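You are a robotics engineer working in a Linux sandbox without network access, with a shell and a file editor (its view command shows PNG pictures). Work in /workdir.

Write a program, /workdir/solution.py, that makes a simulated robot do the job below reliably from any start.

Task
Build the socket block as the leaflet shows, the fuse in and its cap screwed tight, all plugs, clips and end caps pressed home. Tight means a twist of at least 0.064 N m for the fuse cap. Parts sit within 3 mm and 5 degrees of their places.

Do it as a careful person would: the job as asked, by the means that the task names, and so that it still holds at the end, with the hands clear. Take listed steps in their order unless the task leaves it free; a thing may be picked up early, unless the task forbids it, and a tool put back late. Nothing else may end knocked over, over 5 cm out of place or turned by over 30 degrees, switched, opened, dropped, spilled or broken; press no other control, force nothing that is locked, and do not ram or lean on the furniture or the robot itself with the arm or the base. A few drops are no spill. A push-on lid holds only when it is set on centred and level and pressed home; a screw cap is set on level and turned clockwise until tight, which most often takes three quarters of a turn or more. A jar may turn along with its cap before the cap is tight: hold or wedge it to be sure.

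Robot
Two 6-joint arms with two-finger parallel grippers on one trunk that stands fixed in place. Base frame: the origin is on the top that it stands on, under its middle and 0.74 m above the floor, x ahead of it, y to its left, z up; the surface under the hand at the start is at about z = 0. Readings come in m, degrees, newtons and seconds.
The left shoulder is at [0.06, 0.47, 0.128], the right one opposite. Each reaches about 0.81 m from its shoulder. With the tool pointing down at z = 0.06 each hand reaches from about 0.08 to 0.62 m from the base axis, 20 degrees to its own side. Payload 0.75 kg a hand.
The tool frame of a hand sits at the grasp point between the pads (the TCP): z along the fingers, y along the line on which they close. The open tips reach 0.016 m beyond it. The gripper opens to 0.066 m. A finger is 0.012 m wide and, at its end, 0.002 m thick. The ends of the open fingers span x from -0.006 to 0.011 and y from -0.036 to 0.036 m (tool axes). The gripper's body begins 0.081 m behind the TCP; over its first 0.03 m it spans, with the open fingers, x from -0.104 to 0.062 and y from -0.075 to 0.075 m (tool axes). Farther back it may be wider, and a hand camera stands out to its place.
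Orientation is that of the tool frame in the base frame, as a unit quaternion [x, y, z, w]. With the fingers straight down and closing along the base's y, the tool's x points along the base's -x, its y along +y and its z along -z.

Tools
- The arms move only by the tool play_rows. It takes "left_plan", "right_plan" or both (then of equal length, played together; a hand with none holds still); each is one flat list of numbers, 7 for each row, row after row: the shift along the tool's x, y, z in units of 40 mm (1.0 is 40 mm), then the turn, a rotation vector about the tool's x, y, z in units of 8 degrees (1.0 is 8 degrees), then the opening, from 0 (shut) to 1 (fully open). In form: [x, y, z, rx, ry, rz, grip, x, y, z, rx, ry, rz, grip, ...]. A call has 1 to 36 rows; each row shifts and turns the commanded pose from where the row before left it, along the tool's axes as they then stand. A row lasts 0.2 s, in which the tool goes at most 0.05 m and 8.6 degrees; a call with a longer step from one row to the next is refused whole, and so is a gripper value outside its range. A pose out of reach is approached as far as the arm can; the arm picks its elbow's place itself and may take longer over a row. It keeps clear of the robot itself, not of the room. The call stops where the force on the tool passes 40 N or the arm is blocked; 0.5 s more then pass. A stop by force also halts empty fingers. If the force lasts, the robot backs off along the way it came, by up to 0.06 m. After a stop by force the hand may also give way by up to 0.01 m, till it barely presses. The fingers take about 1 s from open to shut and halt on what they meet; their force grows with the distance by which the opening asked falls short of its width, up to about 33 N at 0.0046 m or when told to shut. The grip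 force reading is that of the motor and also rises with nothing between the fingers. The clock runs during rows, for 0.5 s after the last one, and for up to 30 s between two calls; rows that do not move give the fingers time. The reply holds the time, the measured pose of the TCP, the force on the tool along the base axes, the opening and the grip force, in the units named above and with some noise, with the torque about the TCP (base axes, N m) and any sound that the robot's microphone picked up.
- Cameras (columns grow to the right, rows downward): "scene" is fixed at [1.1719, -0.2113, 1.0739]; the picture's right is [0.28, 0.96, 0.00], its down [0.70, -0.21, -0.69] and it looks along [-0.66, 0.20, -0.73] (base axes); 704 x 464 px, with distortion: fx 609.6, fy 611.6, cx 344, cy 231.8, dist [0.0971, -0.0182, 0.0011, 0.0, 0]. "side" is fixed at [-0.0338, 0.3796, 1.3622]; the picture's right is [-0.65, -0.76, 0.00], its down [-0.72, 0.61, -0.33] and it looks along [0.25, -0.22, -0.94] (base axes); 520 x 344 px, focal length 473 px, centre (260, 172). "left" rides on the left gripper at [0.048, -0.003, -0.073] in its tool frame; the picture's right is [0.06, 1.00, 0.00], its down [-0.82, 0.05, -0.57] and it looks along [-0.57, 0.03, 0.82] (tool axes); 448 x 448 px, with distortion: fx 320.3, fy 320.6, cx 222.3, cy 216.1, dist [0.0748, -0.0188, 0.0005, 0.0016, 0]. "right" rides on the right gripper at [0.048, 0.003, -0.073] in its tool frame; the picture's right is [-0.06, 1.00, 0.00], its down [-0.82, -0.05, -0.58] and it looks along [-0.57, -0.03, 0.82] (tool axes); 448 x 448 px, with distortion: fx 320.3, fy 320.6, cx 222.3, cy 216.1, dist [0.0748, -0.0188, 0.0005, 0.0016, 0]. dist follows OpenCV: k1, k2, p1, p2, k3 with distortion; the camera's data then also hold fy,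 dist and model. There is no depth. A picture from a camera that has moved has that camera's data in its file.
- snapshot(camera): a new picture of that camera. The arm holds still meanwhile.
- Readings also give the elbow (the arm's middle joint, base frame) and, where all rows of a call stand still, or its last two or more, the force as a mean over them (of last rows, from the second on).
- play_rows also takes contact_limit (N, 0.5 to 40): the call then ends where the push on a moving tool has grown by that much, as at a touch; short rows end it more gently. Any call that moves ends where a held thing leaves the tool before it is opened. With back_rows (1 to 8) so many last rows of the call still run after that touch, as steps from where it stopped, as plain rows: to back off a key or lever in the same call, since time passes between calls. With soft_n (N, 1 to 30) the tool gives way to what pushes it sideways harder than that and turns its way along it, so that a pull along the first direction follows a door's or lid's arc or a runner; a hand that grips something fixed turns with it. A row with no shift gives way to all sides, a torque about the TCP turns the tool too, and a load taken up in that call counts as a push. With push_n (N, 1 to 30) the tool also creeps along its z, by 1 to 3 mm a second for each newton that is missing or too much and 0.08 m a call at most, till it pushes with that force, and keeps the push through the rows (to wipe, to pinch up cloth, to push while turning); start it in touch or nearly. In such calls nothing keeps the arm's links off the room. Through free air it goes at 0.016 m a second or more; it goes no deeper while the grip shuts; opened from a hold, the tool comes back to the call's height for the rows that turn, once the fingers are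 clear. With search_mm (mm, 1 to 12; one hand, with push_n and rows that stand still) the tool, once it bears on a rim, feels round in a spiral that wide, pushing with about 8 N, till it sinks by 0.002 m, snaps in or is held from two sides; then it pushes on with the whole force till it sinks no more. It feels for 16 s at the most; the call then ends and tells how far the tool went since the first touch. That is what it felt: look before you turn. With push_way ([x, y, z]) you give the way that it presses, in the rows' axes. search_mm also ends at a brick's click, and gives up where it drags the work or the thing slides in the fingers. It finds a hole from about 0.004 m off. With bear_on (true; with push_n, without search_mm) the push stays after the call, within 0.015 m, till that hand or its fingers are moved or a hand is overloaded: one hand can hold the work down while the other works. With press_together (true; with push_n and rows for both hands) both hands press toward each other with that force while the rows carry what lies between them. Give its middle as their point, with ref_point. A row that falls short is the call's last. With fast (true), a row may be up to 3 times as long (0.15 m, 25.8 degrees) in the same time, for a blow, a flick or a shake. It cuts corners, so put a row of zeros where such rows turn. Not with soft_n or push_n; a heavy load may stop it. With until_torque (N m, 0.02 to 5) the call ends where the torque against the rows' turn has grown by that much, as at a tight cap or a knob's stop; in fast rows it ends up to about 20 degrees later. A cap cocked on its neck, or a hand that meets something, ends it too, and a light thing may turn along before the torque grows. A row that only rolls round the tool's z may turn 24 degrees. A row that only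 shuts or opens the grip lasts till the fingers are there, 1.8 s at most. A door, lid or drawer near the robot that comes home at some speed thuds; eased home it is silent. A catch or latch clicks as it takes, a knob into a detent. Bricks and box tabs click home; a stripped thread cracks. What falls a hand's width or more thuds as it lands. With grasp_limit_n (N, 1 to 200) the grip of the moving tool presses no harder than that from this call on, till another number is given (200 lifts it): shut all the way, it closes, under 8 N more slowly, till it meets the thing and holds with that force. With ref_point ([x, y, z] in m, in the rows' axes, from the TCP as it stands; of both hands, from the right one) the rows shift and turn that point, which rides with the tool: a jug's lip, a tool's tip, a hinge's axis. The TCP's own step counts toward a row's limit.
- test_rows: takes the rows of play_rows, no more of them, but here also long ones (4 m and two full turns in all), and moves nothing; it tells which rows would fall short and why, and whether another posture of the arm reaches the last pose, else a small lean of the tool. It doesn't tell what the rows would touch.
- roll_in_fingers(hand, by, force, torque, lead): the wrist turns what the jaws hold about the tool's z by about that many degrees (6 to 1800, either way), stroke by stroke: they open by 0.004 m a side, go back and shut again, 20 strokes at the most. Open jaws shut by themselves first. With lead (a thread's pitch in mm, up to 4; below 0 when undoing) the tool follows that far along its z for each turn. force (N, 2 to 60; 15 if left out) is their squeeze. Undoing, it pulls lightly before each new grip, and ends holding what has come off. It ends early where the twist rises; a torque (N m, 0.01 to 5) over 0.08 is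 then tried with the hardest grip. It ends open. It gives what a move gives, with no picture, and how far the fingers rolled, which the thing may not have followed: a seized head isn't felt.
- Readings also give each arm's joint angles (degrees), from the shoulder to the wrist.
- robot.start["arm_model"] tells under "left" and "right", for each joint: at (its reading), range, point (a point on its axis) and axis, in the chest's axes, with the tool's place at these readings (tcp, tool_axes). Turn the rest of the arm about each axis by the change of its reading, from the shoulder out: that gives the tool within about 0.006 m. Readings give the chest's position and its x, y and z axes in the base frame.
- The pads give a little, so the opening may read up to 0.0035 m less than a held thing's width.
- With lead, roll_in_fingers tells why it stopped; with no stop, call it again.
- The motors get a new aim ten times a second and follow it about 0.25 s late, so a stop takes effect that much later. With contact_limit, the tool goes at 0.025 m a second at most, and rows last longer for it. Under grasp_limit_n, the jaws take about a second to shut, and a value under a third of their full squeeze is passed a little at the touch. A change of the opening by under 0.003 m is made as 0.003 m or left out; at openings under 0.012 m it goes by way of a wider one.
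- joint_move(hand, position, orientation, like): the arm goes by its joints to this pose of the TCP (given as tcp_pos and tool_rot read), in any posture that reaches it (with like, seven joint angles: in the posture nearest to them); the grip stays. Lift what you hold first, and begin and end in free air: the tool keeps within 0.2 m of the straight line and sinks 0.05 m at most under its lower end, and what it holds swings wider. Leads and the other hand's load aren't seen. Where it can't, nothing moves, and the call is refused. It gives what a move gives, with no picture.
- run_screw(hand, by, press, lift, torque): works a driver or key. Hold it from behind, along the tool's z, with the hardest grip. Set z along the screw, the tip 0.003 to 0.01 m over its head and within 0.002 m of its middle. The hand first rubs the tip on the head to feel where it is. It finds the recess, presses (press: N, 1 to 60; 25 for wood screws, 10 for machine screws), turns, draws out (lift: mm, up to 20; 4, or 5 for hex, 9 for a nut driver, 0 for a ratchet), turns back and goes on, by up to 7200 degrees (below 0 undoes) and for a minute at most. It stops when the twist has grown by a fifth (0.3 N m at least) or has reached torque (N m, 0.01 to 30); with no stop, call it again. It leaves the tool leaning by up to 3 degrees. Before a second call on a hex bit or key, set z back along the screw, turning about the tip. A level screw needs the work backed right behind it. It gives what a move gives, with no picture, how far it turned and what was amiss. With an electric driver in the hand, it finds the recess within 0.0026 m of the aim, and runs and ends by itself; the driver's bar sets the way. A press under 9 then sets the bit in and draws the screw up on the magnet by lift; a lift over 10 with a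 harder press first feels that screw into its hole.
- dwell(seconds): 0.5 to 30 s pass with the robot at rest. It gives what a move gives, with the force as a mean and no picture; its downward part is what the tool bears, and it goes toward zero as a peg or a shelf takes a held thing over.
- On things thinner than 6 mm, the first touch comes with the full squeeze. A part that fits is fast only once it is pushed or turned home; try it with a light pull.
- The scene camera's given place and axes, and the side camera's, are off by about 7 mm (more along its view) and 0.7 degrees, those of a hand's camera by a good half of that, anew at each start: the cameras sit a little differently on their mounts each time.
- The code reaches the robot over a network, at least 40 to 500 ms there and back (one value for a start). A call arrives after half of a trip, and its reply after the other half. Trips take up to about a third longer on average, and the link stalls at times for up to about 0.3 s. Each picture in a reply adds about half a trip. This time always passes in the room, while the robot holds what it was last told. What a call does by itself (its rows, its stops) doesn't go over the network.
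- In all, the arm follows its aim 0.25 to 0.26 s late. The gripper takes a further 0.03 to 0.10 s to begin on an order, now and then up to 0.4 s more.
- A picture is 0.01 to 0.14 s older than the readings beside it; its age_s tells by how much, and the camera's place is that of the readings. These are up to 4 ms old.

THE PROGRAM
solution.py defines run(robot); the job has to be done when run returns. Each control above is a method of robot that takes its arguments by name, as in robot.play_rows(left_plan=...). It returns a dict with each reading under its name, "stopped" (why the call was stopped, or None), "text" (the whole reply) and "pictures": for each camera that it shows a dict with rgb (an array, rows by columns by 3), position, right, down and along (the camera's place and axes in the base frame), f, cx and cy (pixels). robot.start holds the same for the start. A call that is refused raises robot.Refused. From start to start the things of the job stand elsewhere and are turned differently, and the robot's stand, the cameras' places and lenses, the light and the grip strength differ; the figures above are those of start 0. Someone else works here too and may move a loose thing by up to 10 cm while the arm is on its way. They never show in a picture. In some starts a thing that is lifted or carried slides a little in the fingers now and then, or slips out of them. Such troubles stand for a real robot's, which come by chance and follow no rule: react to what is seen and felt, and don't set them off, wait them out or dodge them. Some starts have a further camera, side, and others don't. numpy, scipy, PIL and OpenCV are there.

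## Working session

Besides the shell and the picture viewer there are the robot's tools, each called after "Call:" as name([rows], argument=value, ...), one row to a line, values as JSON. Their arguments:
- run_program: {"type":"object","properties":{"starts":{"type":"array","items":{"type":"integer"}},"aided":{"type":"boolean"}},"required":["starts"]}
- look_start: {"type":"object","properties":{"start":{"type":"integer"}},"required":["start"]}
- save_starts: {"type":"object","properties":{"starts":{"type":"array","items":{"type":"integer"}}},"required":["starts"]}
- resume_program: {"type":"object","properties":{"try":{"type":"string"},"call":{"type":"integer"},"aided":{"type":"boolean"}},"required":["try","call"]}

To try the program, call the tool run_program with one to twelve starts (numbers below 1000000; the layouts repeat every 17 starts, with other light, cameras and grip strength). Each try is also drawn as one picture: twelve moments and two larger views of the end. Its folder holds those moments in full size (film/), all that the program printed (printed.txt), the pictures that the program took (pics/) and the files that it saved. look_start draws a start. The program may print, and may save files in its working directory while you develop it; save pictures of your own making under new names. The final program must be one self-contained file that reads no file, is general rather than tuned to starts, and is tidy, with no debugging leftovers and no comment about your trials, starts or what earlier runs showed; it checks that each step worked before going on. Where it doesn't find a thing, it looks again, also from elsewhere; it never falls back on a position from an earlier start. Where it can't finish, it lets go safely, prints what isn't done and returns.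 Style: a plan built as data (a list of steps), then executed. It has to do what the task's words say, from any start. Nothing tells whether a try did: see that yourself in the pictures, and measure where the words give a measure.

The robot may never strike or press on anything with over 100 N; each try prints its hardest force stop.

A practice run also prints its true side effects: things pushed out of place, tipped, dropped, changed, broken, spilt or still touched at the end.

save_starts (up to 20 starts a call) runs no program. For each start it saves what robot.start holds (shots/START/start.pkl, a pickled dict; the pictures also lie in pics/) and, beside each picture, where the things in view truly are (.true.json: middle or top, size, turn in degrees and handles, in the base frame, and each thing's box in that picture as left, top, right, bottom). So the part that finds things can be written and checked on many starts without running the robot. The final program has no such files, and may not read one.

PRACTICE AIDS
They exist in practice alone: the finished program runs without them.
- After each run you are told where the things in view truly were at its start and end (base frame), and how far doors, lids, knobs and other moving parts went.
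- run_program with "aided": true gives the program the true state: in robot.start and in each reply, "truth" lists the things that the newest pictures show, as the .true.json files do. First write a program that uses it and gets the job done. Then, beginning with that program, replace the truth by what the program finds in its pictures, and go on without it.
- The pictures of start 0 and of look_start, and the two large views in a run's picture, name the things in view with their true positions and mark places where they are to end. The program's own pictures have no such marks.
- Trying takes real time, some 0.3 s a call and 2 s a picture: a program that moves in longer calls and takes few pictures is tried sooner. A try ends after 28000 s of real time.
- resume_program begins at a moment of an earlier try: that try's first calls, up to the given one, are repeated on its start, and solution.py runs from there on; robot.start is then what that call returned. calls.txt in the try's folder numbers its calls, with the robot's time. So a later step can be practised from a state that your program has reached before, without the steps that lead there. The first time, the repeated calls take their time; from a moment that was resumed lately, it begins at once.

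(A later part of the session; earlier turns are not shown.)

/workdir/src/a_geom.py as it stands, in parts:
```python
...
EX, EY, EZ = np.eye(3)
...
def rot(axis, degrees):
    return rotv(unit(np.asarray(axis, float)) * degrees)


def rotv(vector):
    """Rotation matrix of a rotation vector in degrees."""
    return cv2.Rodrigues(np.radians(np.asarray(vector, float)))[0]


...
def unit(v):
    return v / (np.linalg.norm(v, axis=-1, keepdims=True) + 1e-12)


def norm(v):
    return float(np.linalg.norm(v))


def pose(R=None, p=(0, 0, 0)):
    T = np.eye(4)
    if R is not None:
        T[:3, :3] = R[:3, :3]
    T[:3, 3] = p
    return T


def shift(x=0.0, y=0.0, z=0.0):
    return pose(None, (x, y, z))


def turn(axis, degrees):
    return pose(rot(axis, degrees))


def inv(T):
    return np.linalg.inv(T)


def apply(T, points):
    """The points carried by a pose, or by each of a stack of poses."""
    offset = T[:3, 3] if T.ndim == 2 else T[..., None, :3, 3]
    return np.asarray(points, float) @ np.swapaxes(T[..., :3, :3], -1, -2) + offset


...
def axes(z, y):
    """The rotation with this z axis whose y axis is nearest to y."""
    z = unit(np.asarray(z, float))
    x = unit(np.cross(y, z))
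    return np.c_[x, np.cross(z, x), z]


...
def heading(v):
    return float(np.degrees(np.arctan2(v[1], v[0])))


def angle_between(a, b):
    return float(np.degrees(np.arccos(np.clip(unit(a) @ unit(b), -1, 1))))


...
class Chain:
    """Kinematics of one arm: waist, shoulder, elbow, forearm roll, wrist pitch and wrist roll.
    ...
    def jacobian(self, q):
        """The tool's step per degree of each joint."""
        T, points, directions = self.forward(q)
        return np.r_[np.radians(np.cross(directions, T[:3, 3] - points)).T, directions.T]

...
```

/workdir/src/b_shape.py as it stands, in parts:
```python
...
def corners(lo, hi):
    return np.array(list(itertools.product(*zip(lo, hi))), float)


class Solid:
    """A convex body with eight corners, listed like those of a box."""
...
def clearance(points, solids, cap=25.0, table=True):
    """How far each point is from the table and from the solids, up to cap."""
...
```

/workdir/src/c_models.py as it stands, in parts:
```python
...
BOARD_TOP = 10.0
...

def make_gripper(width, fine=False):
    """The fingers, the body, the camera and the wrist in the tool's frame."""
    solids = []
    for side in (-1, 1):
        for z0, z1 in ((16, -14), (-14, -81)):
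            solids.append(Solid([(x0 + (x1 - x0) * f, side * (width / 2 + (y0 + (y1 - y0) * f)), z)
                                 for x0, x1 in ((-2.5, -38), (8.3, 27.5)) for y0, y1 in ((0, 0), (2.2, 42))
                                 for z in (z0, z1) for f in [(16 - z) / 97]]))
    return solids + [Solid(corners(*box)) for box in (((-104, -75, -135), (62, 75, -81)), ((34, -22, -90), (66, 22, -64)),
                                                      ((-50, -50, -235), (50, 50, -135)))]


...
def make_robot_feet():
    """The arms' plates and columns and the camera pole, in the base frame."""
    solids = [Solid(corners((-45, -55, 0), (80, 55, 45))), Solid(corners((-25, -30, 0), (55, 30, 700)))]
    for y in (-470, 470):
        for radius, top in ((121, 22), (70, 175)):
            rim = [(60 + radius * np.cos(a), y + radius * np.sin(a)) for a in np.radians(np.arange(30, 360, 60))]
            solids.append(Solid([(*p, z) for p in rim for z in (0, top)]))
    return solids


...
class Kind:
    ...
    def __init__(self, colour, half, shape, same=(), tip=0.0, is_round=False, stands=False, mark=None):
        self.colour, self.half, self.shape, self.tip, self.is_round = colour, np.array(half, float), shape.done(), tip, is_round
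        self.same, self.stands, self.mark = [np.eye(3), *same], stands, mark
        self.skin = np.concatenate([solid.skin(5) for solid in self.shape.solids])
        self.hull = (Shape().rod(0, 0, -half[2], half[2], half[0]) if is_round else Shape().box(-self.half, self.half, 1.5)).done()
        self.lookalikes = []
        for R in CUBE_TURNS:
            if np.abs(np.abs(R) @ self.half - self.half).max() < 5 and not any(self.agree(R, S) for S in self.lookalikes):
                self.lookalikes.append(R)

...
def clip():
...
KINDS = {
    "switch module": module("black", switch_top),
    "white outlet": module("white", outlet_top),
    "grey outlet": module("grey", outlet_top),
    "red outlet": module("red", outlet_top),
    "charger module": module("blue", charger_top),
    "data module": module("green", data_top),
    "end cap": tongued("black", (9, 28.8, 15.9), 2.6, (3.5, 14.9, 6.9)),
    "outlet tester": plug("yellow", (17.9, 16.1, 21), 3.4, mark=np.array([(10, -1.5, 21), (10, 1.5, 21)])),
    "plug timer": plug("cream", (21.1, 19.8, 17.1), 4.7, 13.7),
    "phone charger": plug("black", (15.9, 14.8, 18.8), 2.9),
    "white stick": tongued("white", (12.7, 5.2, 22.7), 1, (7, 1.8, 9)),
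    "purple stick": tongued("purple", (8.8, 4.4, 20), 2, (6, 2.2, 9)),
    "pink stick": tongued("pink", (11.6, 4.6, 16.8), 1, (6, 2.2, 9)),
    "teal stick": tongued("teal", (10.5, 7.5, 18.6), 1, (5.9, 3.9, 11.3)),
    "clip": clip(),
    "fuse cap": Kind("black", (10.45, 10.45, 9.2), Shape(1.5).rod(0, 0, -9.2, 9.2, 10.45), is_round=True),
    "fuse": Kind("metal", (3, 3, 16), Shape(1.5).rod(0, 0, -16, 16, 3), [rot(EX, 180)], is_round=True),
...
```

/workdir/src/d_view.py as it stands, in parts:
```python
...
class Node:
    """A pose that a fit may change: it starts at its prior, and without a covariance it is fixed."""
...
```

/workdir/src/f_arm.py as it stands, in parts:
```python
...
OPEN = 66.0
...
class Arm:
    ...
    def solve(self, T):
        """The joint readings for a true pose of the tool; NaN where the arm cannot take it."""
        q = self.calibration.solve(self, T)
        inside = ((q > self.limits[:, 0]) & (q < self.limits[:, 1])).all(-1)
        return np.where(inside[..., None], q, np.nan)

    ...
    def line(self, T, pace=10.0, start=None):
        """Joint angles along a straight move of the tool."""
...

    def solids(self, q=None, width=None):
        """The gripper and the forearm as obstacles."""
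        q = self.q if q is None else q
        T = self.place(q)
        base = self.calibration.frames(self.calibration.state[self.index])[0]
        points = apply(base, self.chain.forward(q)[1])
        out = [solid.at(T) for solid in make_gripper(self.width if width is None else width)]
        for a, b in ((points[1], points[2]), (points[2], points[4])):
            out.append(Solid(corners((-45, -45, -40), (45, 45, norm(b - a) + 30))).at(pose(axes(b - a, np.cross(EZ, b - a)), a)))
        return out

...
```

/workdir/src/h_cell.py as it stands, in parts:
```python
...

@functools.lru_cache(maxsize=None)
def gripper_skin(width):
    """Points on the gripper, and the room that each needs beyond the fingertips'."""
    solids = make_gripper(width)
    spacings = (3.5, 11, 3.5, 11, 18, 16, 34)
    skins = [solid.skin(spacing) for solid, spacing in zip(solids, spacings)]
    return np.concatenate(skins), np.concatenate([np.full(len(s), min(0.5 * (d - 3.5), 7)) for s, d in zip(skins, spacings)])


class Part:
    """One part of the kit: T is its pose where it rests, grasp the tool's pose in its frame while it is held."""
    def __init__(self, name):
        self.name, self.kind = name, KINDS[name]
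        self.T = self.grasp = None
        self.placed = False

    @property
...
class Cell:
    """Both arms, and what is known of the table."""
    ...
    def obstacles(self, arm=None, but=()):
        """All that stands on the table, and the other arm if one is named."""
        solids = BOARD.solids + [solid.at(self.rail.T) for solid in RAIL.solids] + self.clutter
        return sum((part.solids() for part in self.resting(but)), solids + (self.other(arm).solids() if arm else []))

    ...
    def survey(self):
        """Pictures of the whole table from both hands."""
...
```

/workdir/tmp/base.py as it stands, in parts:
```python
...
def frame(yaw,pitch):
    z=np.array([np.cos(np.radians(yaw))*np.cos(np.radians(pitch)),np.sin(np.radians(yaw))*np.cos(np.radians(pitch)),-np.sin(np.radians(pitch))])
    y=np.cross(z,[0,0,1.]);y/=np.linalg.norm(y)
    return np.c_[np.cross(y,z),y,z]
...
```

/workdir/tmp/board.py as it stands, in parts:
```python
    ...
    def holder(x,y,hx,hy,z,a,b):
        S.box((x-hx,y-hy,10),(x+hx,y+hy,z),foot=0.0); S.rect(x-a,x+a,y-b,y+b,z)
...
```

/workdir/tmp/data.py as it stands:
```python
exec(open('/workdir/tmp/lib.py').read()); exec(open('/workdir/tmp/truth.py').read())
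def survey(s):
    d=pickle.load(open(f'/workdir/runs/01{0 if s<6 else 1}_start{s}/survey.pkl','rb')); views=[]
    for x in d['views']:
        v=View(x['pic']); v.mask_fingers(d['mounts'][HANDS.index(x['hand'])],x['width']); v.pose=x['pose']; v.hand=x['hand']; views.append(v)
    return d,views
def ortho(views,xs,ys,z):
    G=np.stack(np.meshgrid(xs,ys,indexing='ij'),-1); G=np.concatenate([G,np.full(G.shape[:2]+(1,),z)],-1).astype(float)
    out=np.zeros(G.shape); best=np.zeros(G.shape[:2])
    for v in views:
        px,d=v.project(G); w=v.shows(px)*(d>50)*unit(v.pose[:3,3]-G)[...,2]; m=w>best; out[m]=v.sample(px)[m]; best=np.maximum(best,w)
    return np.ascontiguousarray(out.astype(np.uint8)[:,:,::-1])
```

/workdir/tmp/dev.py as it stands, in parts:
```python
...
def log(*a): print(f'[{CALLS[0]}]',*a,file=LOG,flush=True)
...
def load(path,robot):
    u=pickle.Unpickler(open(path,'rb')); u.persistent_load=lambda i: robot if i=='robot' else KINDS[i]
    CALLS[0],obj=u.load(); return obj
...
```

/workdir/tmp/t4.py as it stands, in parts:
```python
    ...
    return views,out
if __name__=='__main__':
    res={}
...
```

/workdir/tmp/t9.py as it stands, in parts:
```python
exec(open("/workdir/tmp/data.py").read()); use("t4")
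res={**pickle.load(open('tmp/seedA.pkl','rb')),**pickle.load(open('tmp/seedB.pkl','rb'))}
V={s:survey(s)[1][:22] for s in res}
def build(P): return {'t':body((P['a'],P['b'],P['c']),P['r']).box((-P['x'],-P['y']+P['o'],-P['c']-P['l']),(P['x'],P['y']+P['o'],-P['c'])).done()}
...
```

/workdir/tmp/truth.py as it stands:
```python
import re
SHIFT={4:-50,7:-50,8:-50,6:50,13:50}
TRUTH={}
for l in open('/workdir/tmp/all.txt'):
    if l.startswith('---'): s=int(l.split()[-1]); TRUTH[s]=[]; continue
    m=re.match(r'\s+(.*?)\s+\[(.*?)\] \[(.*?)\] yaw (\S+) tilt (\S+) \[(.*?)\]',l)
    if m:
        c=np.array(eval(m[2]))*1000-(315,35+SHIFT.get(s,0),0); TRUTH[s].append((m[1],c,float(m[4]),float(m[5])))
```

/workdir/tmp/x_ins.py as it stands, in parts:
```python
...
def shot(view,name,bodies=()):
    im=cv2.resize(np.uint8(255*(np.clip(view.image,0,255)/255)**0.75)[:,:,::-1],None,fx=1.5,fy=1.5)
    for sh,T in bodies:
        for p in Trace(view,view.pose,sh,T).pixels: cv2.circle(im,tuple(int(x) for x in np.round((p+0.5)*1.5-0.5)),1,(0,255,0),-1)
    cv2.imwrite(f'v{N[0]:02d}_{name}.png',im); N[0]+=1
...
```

View /workdir/tmp/a.png

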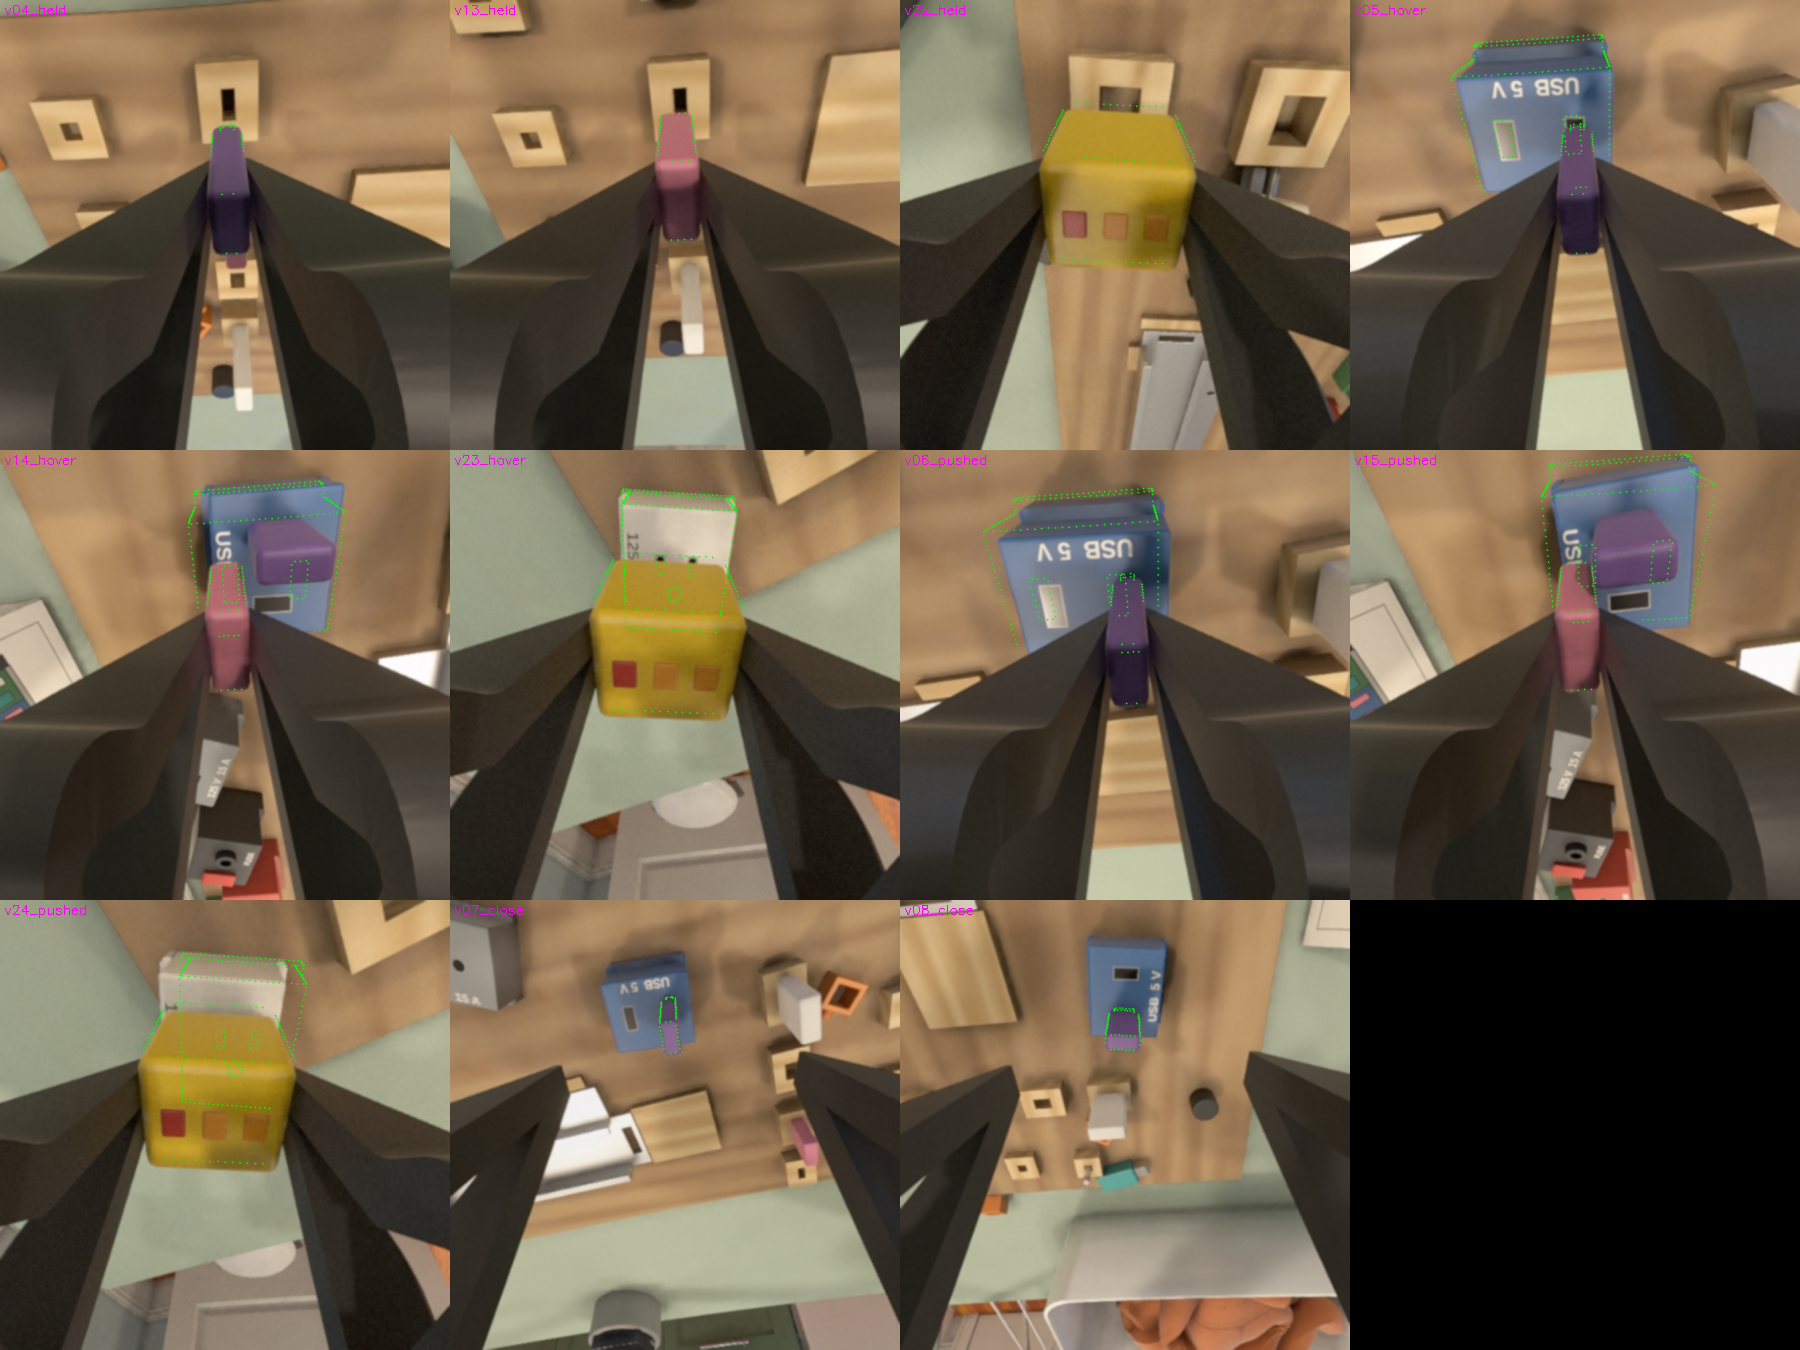

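```bash
cd /workdir; cat > tmp/stiff.py <<'E'
exec(open("/workdir/tmp/lib.py").read())
st=pickle.load(open('/workdir/runs/010_start3/survey.pkl','rb'))['start']
tr=pickle.load(open(sys.argv[1],'rb')); h=sys.argv[2]
ch=Chain(st['arm_model'][h],pose(np.array(st['chest axes'],float).T,1000*np.array(st['chest position'],float)))
for t in tr:
    if t['hand']==h and 'cmd' in t and int(sys.argv[3])<=t['call']<=int(sys.argv[4]):
        J=ch.jacobian(t['q']); tau=np.degrees(J[:3].T@np.array(t['F']))/1000+J[3:].T@np.array(t['M'])
        print(t['call'],'lead',t['cmd']-t['q'],'tau',tau,'M',t['M'])
E
python3 tmp/stiff.py runs/015*/trace.pkl right 63 81; grep -n "heard" -r runs/015*/calls.txt | head -3
```

```text
63 lead [ 0.12  0.53  0.5  -0.25 -0.36 -0.01] tau [-0.08 -1.41 -1.34 -0.11 -0.14 -0.01] M [-0.21, 0.19, 0.01]
64 lead [-0.25 -1.5   0.29 -0.08 -0.07  0.1 ] tau [ 0.34  0.35 -2.51  0.11 -2.01  0.01] M [-0.06, 0.05, -0.01]
65 lead [ 0.02 -1.47 -0.48 -0.34  0.25  0.09] tau [-0.14  2.67  1.62 -0.14 -0.27 -0.01] M [0.11, -0.31, 0.02]
66 lead [ 0.42 -1.28 -0.04 -0.49  0.04  0.37] tau [-0.12  0.47 -2.15 -0.11 -1.87  0.03] M [-0.04, -0.05, -0.03]
67 lead [ 0.42 -0.78  0.27 -0.6  -0.09  0.59] tau [ 0.06 -0.7  -3.46  0.06 -2.05  0.03] M [-0.17, 0.29, -0.04]
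69 lead [ 0.32  0.69 -0.04 -0.59 -0.44  0.51] tau [-0.25 -0.48  0.16 -0.03  0.56  0.  ] M [-0.12, 0.28, -0.01]
70 lead [ 0.22  0.47  0.46 -0.29 -0.15  0.32] tau [-0.22 -1.56 -1.55 -0.17 -0.51  0.02] M [0.01, -0.13, -0.02]
71 lead [ 0.23  0.69  0.21 -0.31 -0.02  0.34] tau [ 0.08 -3.37 -3.89  0.01 -1.21  0.03] M [-0.1, 0.14, -0.03]
72 lead [ 0.23  1.03  0.66 -0.17  0.09  0.22] tau [-0.9  -4.8  -5.2  -0.45 -1.51  0.04] M [-0.14, 0.14, -0.04]
73 lead [ 0.26  1.37  0.81 -0.17  0.02  0.39] tau [-0.11 -7.2  -7.17 -0.32 -1.88 -0.02] M [-0.23, 0.03, 0.02]
74 lead [ 0.19  1.49  1.03 -0.04 -0.12  0.19] tau [-0.69 -6.08 -5.13 -0.29 -1.02  0.03] M [0.07, 0.0, -0.03]
75 lead [ 0.25  2.34  1.39  0.03 -0.05  0.39] tau [ -0.63 -12.48 -10.79  -0.49  -2.04  -0.01] M [-0.23, 0.17, 0.0]
76 lead [0.27 2.96 1.33 0.11 0.42 0.4 ] tau [ -0.7  -15.15 -12.39  -0.46  -2.01   0.  ] M [-0.16, 0.21, -0.01]
77 lead [0.29 3.29 1.7  0.2  0.33 0.31] tau [ -1.27 -15.62 -13.07  -0.85  -2.49  -0.01] M [-0.12, -0.08, 0.01]
78 lead [0. 0. 0. 0. 0. 0.] tau [-0.43  1.47  3.48 -0.08  1.67 -0.  ] M [0.23, -0.19, 0.01]
81 lead [ 0.22 -0.5   0.01 -0.32 -0.27  0.21] tau [-0.18  2.25  3.25  0.03  1.12  0.01] M [0.25, -0.22, 0.0]
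```

```bash
cd /workdir
python3 - <<'E'
s=open('src/c_models.py').read()
s=s.replace('''def make_gripper(width, fine=False):
    """The fingers, the body, the camera and the wrist in the tool's frame."""''','''@functools.lru_cache(maxsize=None)
def make_gripper(width, sweep=0.0):
    """The fingers, the body, the camera and the wrist in the tool's frame; the fingers may open by sweep a side."""''')
s=s.replace("for y0, y1 in ((0, 0), (2.2, 42))","for y0, y1 in ((0, 0), (2.2 + sweep, 42 + sweep))")
s=s.replace("Solid(corners((-25, -30, 0), (55, 30, 700)))]","Solid(corners((-35, -40, 0), (65, 40, 700)))]")
s=s.replace('''        self.lookalikes = []
''','''        self.grips = self.faces = None
        self.lookalikes = []
''') if False else s
open('src/c_models.py','w').write(s)
s=open('src/h_cell.py').read()
s=s.replace('''def gripper_skin(width):''','''def gripper_skin(width, sweep=0.0):''').replace("    solids = make_gripper(width)\n","    solids = make_gripper(width, sweep)\n")
s=s.replace("spacings = (3.5, 11, 3.5, 11, 18, 16, 34)","spacings = (4, 13, 4, 13, 22, 18, 40)").replace("min(0.5 * (d - 3.5), 7)","min(0.4 * (d - 4), 7)")
open('src/h_cell.py','w').write(s)
s=open('src/f_arm.py').read()
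s=s.replace("make_gripper(self.width if width is None else width)","make_gripper(round(self.width))").replace("def solids(self, q=None, width=None):","def solids(self, q=None):")
open('src/f_arm.py','w').write(s)
E
cat > src/i_grasp.py <<'E'


# ---------------------------------------------------------------- grasps and regrasps

TIP, PAD_MIDDLE = 16.0, 3.0
NARROW = 2.5


def room_of(tools, widths, sweep, solids, table=True):
    """The clearance of the gripper at each of the poses."""
    out = np.empty(len(tools))
    for width in np.unique(widths):
        points, pad = gripper_skin(float(width), min(sweep, (OPEN - width) / 2))
        chosen = widths == width
        out[chosen] = (clearance(apply(tools[chosen], points), solids, 12, table) - pad).min(-1)
    return out


@functools.lru_cache(maxsize=None)
def grasps_of(kind):
    """The ways to hold a kind of part: the tool's poses in its frame, the widths, and the costs."""
    rows = []
    for k in (k for k in range(3) if kind.half[k] < 29.5 and not (kind.is_round and k) and not (kind.stands and k == 2)):
        i, j = (k + 1) % 3, (k + 2) % 3
        for angle, flip in itertools.product(range(0, 360, 15), (1, -1)):
            along = np.cos(np.radians(angle)) * np.eye(3)[i] + np.sin(np.radians(angle)) * np.eye(3)[j]
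            R = axes(along, flip * np.eye(3)[k])
            length, breadth = (1 / np.abs(R[:, n] / kind.half).max() for n in (2, 0))
            square = angle % 90 == 0
            for depth in {min(d, max(2 * length - 3.5, length + 2)) for d in (10, 17, 25)}:
                for aside in (0, breadth - 5.5, 5.5 - breadth) if square and breadth > 8.5 else (0,):
                    place = (depth - length - TIP) * along + (aside - PAD_MIDDLE) * R[:, 0]
                    cost = 0.1 * max(0, 17 - depth) + 0.04 * abs(aside) + 0.2 * (not square) + 0.15 * max(0, kind.half[k] - 25)
                    rows += [(turn(EZ, spin) @ pose(R, place), 2 * kind.half[k], cost)
                             for spin in (range(0, 180, 30) if kind.is_round else (0,))]
    T, width, cost = (np.array(column) for column in zip(*rows))
    keep = room_of(T, width + 1.2, 0.0, kind.shape.solids, False) > 0.3
    return T[keep], width[keep], cost[keep]


def pinched(kind, grasp):
    """The nearest grasp in which the part lies flat and in the middle between the fingers."""
    P = inv(grasp)
    if kind.is_round:
        P = P @ turn(EZ, heading(P[1, :3]))
    k = np.abs(P[1, :3]).argmax()
    normal = P[:3, k] * np.sign(P[1, k])
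    return inv(pose(rotv(unit(np.cross(normal, EY)) * angle_between(normal, EY)) @ P[:3, :3], P[:3, 3] * (1, 0, 1)))


def width_of(kind, grasp):
    return 2 * kind.half[np.abs(grasp[:3, 1]).argmax()]


def posture_cost(q):
    """Grows towards the stretched arm, the straight wrist and the ends of the rolls; infinite out of reach."""
    cost = (np.maximum(35 - q[..., 2], 0) / 20) ** 2 + (np.maximum(40 - q[..., 4], 0) / 20) ** 2
    return np.nan_to_num(cost + (q[..., 3] / 110) ** 2 + (q[..., 5] / 200) ** 4, nan=np.inf)


@functools.lru_cache(maxsize=None)
def meeting_places():
    turns = Rotation.random(2500, random_state=0).as_matrix()
    return np.array([pose(R, (260 + 40 * (k % 3), 50 * (k // 3 % 3 - 1), 190 + 50 * (k // 9 % 2))) for k, R in enumerate(turns)])


def meeting(cell, holder, grasp, approach):
    """A pose in the air for a held part at which the other arm can take these poses in the part's frame."""
    places, other = cell.calibration.base @ meeting_places(), cell.other(holder)
    own, others = holder.solve(places @ grasp), [other.solve(places @ T) for T in approach]
    cost = posture_cost(own) + posture_cost(holder.solve(places @ grasp @ shift(z=-50))) + sum(posture_cost(q) for q in others)
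    solids = cell.obstacles()
    for k in np.argsort(cost)[:25]:
        if np.isfinite(cost[k]) and all(np.abs(q[k] - others[0][k]).max() < 60 for q in others):
            tools = places[k] @ np.array([grasp, *approach])
            links = holder.solids(own[k])[-2:]
            if (room_of(tools, np.full(len(tools), OPEN), 0.0, solids) > 4.9).all() and \
                    (room_of(tools[1:], np.full(len(approach), OPEN), 0.0, links) > 4.9).all():
                return places[k]
    return None


class Planner:
    """Finds the cheapest chain of grasps that takes a part from where it is to one of the goal poses.

    A station is a pose at which a hand takes or leaves the part. A hold is an arm and a grasp. Stations and
    hand-overs start with hopeful costs and are checked for collisions only once a chain uses them.
    """
    RELAY, HANDOVER = 3.0, 4.0

    def __init__(self, cell, part, goals, rise, lean):
        self.cell, self.part = cell, part
        self.T, self.width, self.cost = grasps_of(part.kind)
        self.holder = next((arm for arm in cell.arms if arm.held is part), None)
        if self.holder:
            self.T, self.cost = np.r_[self.T, [part.grasp]], np.r_[self.cost, 0]
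            self.width = np.r_[self.width, width_of(part.kind, part.grasp)]
        for failed in part.failures:
            self.cost = self.cost + 1.5 * (np.linalg.norm(self.T[:, :3, 1:3] - failed[:3, 1:3], axis=(1, 2)) < 0.2)
        self.solids = cell.obstacles(but=[part])
        relays = self.relays()
        self.stations = np.array([*goals, *relays] + ([] if self.holder else [part.T]))
        self.goals, self.rests = slice(len(goals)), slice(len(goals), len(goals) + len(relays))
        self.costs = np.array([self.hope(T, *((rise, lean) if k < len(goals) else (30, 60))) for k, T in enumerate(self.stations)])
        self.checked = np.zeros(len(self.stations), bool)
        facing = self.T[:, :3, 2] @ self.T[:, :3, 2].T
        self.passes = np.where(facing < 0.3, self.HANDOVER + 0.8 * facing ** 2 + self.cost[:, None] + self.cost, np.inf)
        self.passes = np.array([self.passes, self.passes], np.float32)
        self.compared = np.zeros(len(self.T), bool)

    def relays(self):
        """Poses on the table between the arms in which the part lies still."""
        kind, base = self.part.kind, self.cell.calibration.base
        ups = [EZ] if kind.stands else [EZ, -EZ] if kind.is_round else [EX, -EX, EY, -EY, -EZ]
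        found = []
        for up, (x, level), aside in itertools.product(ups, ((-74, BOARD_TOP), (-155, 0)), (0, -45, 45)):
            height = np.abs(up) @ kind.half
            if height < 1.9 * np.sort(kind.half * (1 - np.abs(up)))[1]:
                poses = np.array([pose(rot(EZ, yaw) @ axes(up, (1, 1, 1) if kind.is_round else np.roll(up, 1)).T,
                                       (x, base[1, 3] + aside, level + height)) for yaw in range(0, 1 if kind.is_round else 360, 30)])
                room = clearance(apply(poses, kind.skin), self.solids[1:], table=False).min(-1)
                if not (aside and any(norm(T[:3, 3] - (x, base[1, 3], level + height)) < 1 for T in found)):
                    found += list(poses[room > 4])
        return found

    def hope(self, T, rise, lean):
        """The cost of each hold at a station if nothing is in the way; lean is the tool's tilt that costs 2."""
        tools = T @ self.T
        tilt = np.degrees(np.arccos(np.clip(-tools[:, 2, 2], -1, 1)))
        hull = np.concatenate([solid.points for solid in make_gripper(20.0)])
        open_ = np.flatnonzero((tilt < 62) & (apply(tools, hull)[..., 2].min(1) > 0.5))
        costs = np.full((2, len(tools)), np.inf, np.float32)
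        tools = tools[open_]
        for arm in self.cell.arms:
            q = arm.solve(np.array([tools, shift(z=rise) @ tools, tools @ shift(z=-35)]))
            jump = np.where(np.abs(q - q[0]).max((0, 2)) < 45, 0, np.inf)
            costs[arm.index, open_] = posture_cost(q).max(0) + jump + self.cost[open_] + 2 * (tilt[open_] / lean) ** 2
        return costs

    def check(self, k):
        open_ = np.flatnonzero(np.isfinite(self.costs[k]).any(0))
        room = room_of(self.stations[k] @ self.T[open_], self.width[open_], NARROW, self.solids)
        self.costs[k][:, open_] += np.where(room > 0.3, 0.8 * np.maximum(3 - room, 0), np.inf)
        self.checked[k] = True

    def compare(self, g):
        """Checks which grasps leave room for the fingers of this one."""
        open_ = np.flatnonzero(np.isfinite(self.passes[:, g]).any(0) & ~self.compared)
        if len(open_):
            hand = make_gripper(self.width[g], min(NARROW + 1, (OPEN - self.width[g]) / 2))
            room = room_of(inv(self.T[g]) @ self.T[open_], self.width[open_], NARROW + 1, hand, False)
            extra = np.where(room > 1.2, 0.6 * np.maximum(4 - room, 0), np.inf)
            self.passes[:, g, open_] += extra
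            self.passes[:, open_, g] += extra
        self.compared[g] = True

    def chain(self):
        """The cheapest chain at the costs known so far: its cost, and its moves as (what, arm, grasp, station or grasp)."""
        levels, rests = [self.costs[self.goals].min(0)], self.costs[self.rests]
        for _ in range(3):
            onward = (rests + levels[-1]).min((1, 2), initial=np.inf)
            by_table = (rests + onward[:, None, None]).min(0, initial=np.inf) + self.RELAY
            levels.append(np.minimum.reduce([levels[-1], by_table, (self.passes + levels[-1][::-1, None, :]).min(2)]))
        if self.holder:
            a, g = self.holder.index, len(self.T) - 1
            total, moves = levels[-1][a, g], []
        else:
            a, g = np.unravel_index((self.costs[-1] + levels[-1]).argmin(), levels[-1].shape)
            total, moves = self.costs[-1, a, g] + levels[-1][a, g], [("pick", a, g, len(self.stations) - 1)]
        for n in (2, 1, 0):
            if np.isfinite(total) and levels[n + 1][a, g] < levels[n][a, g]:
                passing = self.passes[a, g] + levels[n][1 - a]
                if passing.min() <= levels[n + 1][a, g]:
                    moves.append(("pass", a, g, passing.argmin()))
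                    a, g = 1 - a, passing.argmin()
                else:
                    r = self.rests.start + (rests[:, a, g] + (rests + levels[n]).min((1, 2))).argmin()
                    moves.append(("put", a, g, r))
                    a, g = np.unravel_index((self.costs[r] + levels[n]).argmin(), levels[n].shape)
                    moves.append(("pick", a, g, r))
        return total, moves + [("fit", a, g, self.costs[self.goals, a, g].argmin())]

    def plan(self):
        """The cost and the moves, each as (what, arm, the grasp taken or kept, the part's pose); no moves if none works."""
        if not self.holder:
            self.check(len(self.stations) - 1)
        for _ in range(600):
            total, moves = self.chain()
            if not np.isfinite(total):
                break
            stations = {k for what, _, _, k in moves if what != "pass" and not self.checked[k]}
            pairs = [(g, k) for what, _, g, k in moves if what == "pass" and not (self.compared[g] or self.compared[k])]
            for k in stations:
                self.check(k)
            for g, k in pairs:
                self.compare(g if moves[0][2] == g else k)
            if stations or pairs:
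                continue
            out = []
            for what, a, g, k in moves:
                arm = self.cell.arms[a]
                place = meeting(self.cell, arm, self.T[g], [self.T[k], self.T[k] @ shift(z=-60)]) if what == "pass" else self.stations[k]
                if place is None:
                    self.passes[a, g, k] = np.inf
                    break
                out.append((what, arm, self.T[k if what == "pass" else g], place))
            else:
                return total, out
        return np.inf, []
E
python3 - <<'E'
s=open('/workdir/src/h_cell.py').read()
s=s.replace("        self.placed = False\n","        self.placed, self.lead, self.failures = False, 0.0, []\n")
open('/workdir/src/h_cell.py','w').write(s)
E
cat > tmp/p1.py <<'E'
exec(open("/workdir/tmp/data.py").read())
res={**pickle.load(open('tmp/seedA.pkl','rb')),**pickle.load(open('tmp/seedB.pkl','rb'))}
def offline(s):
    d=pickle.load(open(f'/workdir/runs/01{0 if s<6 else 1}_start{s}/survey.pkl','rb'))
    class R: start=d['start']
    global find_base,find_mount
    find_base=lambda v:d['base']; find_mount=lambda v,g,w:Node(g)
    cell=Cell(R); cell.calibration.state=d['state']
    for a,m in zip(cell.arms,d['mounts']): a.mount=m
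    for n,T,_,_ in res[s]: p=Part(n); p.T=T; cell.parts.append(p)
    p=Part('fuse'); p.T=shift(60,-375,28); cell.parts.append(p)
    return cell
def H(x,y,z,yaw=0): return shift(x,y,z)@turn(EZ,yaw)
STEPS=[('end cap',H(0,160,33.9,90))]+[(n,H(0,125-50*i,38,-90)) for i,n in enumerate(['switch module','white outlet','grey outlet','red outlet','charger module','data module'])]+[('end cap',H(0,-160,33.9,90)),('fuse',H(0,115,52)),('fuse cap',H(0,115,68)),('clip',H(47,75,27.9,90)),('clip',H(47,-75,27.9,90)),('outlet tester',H(0,75,79)),('plug timer',H(0,25,75)),('phone charger',H(0,-25,77)),('purple stick',H(0,-63,78)),('pink stick',H(0,-87,75)),('teal stick',H(0,-113,76.6)),('white stick',H(0,-137,80.7))]
if __name__=='__main__':
  for s in map(int,sys.argv[1:]):
    cell=offline(s); line=[]; t=time.time()
    for n,home in STEPS:
        k=KINDS[n]; goal=H(0,-180,38,-90) if k.stands else shift(z=8)@home if n=='fuse' else home
        goals=[goal@turn(EZ,a)@pose(S) for S in k.same for a in (range(0,360,30) if k.is_round else (0,))]
        best=min(((Planner(cell,p,goals,k.tip+25,25).plan(),p) for p in cell.parts if p.name==n and not p.placed),key=lambda x:x[0][0])
        (c,moves),p=best; p.T=home; p.placed=True
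        line.append(n.split()[0][:4]+(n.split()[-1][:1])+f'={c:.0f}:'+''.join({'pick':a.hand[0].upper(),'put':'_','pass':'>','fit':'!'}[w]+(f'{angle_between((T@G)[:3,2],-EZ):.0f}'.replace('0','',1) if False else (f'{angle_between((T@G)[:3,2],-EZ):.0f}' if w in('pick','fit') and angle_between((T@G)[:3,2],-EZ)>10 else '')) for w,a,G,T in moves))
    print(s,f'{time.time()-t:.0f}s',' '.join(line),flush=True)
E
export OMP_NUM_THREADS=1 OPENBLAS_NUM_THREADS=1; python3 tmp/p1.py 0 & python3 tmp/p1.py 4; wait
```

```text
Traceback (most recent call last):
  File "/workdir/tmp/p1.py", line 21, in <module>
    best=min(((Planner(cell,p,goals,k.tip+25,25).plan(),p) for p in cell.parts if p.name==n and not p.placed),key=lambda x:x[0][0])
  File "/workdir/tmp/p1.py", line 21, in <genexpr>
    best=min(((Planner(cell,p,goals,k.tip+25,25).plan(),p) for p in cell.parts if p.name==n and not p.placed),key=lambda x:x[0][0])
               ~~~~~~~~~~~~~~~~~~~~~~~~~~~~~~~~~~~~~~^^
  File "/workdir/src/i_grasp.py", line 188, in plan
    total, moves = self.chain()
                   ~~~~~~~~~~^^
  File "/workdir/src/i_grasp.py", line 163, in chain
    levels.append(np.minimum.reduce([levels[-1], by_table, (self.passes + levels[-1][::-1, None, :]).min(2)]))
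                                                           ~~~~~~~~~~~~~~~~~~~~~~~~~~~~~~~~~~~~~~~~~~~~~^^^
ValueError: zero-size array to reduction operation minimum which has no identity
Traceback (most recent call last):
  File "/workdir/tmp/p1.py", line 21, in <module>
    best=min(((Planner(cell,p,goals,k.tip+25,25).plan(),p) for p in cell.parts if p.name==n and not p.placed),key=lambda x:x[0][0])
  File "/workdir/tmp/p1.py", line 21, in <genexpr>
    best=min(((Planner(cell,p,goals,k.tip+25,25).plan(),p) for p in cell.parts if p.name==n and not p.placed),key=lambda x:x[0][0])
               ~~~~~~~~~~~~~~~~~~~~~~~~~~~~~~~~~~~~~~^^
  File "/workdir/src/i_grasp.py", line 188, in plan
    total, moves = self.chain()
                   ~~~~~~~~~~^^
  File "/workdir/src/i_grasp.py", line 163, in chain
    levels.append(np.minimum.reduce([levels[-1], by_table, (self.passes + levels[-1][::-1, None, :]).min(2)]))
                                                           ~~~~~~~~~~~~~~~~~~~~~~~~~~~~~~~~~~~~~~~~~~~~~^^^
ValueError: zero-size array to reduction operation minimum which has no identity
```

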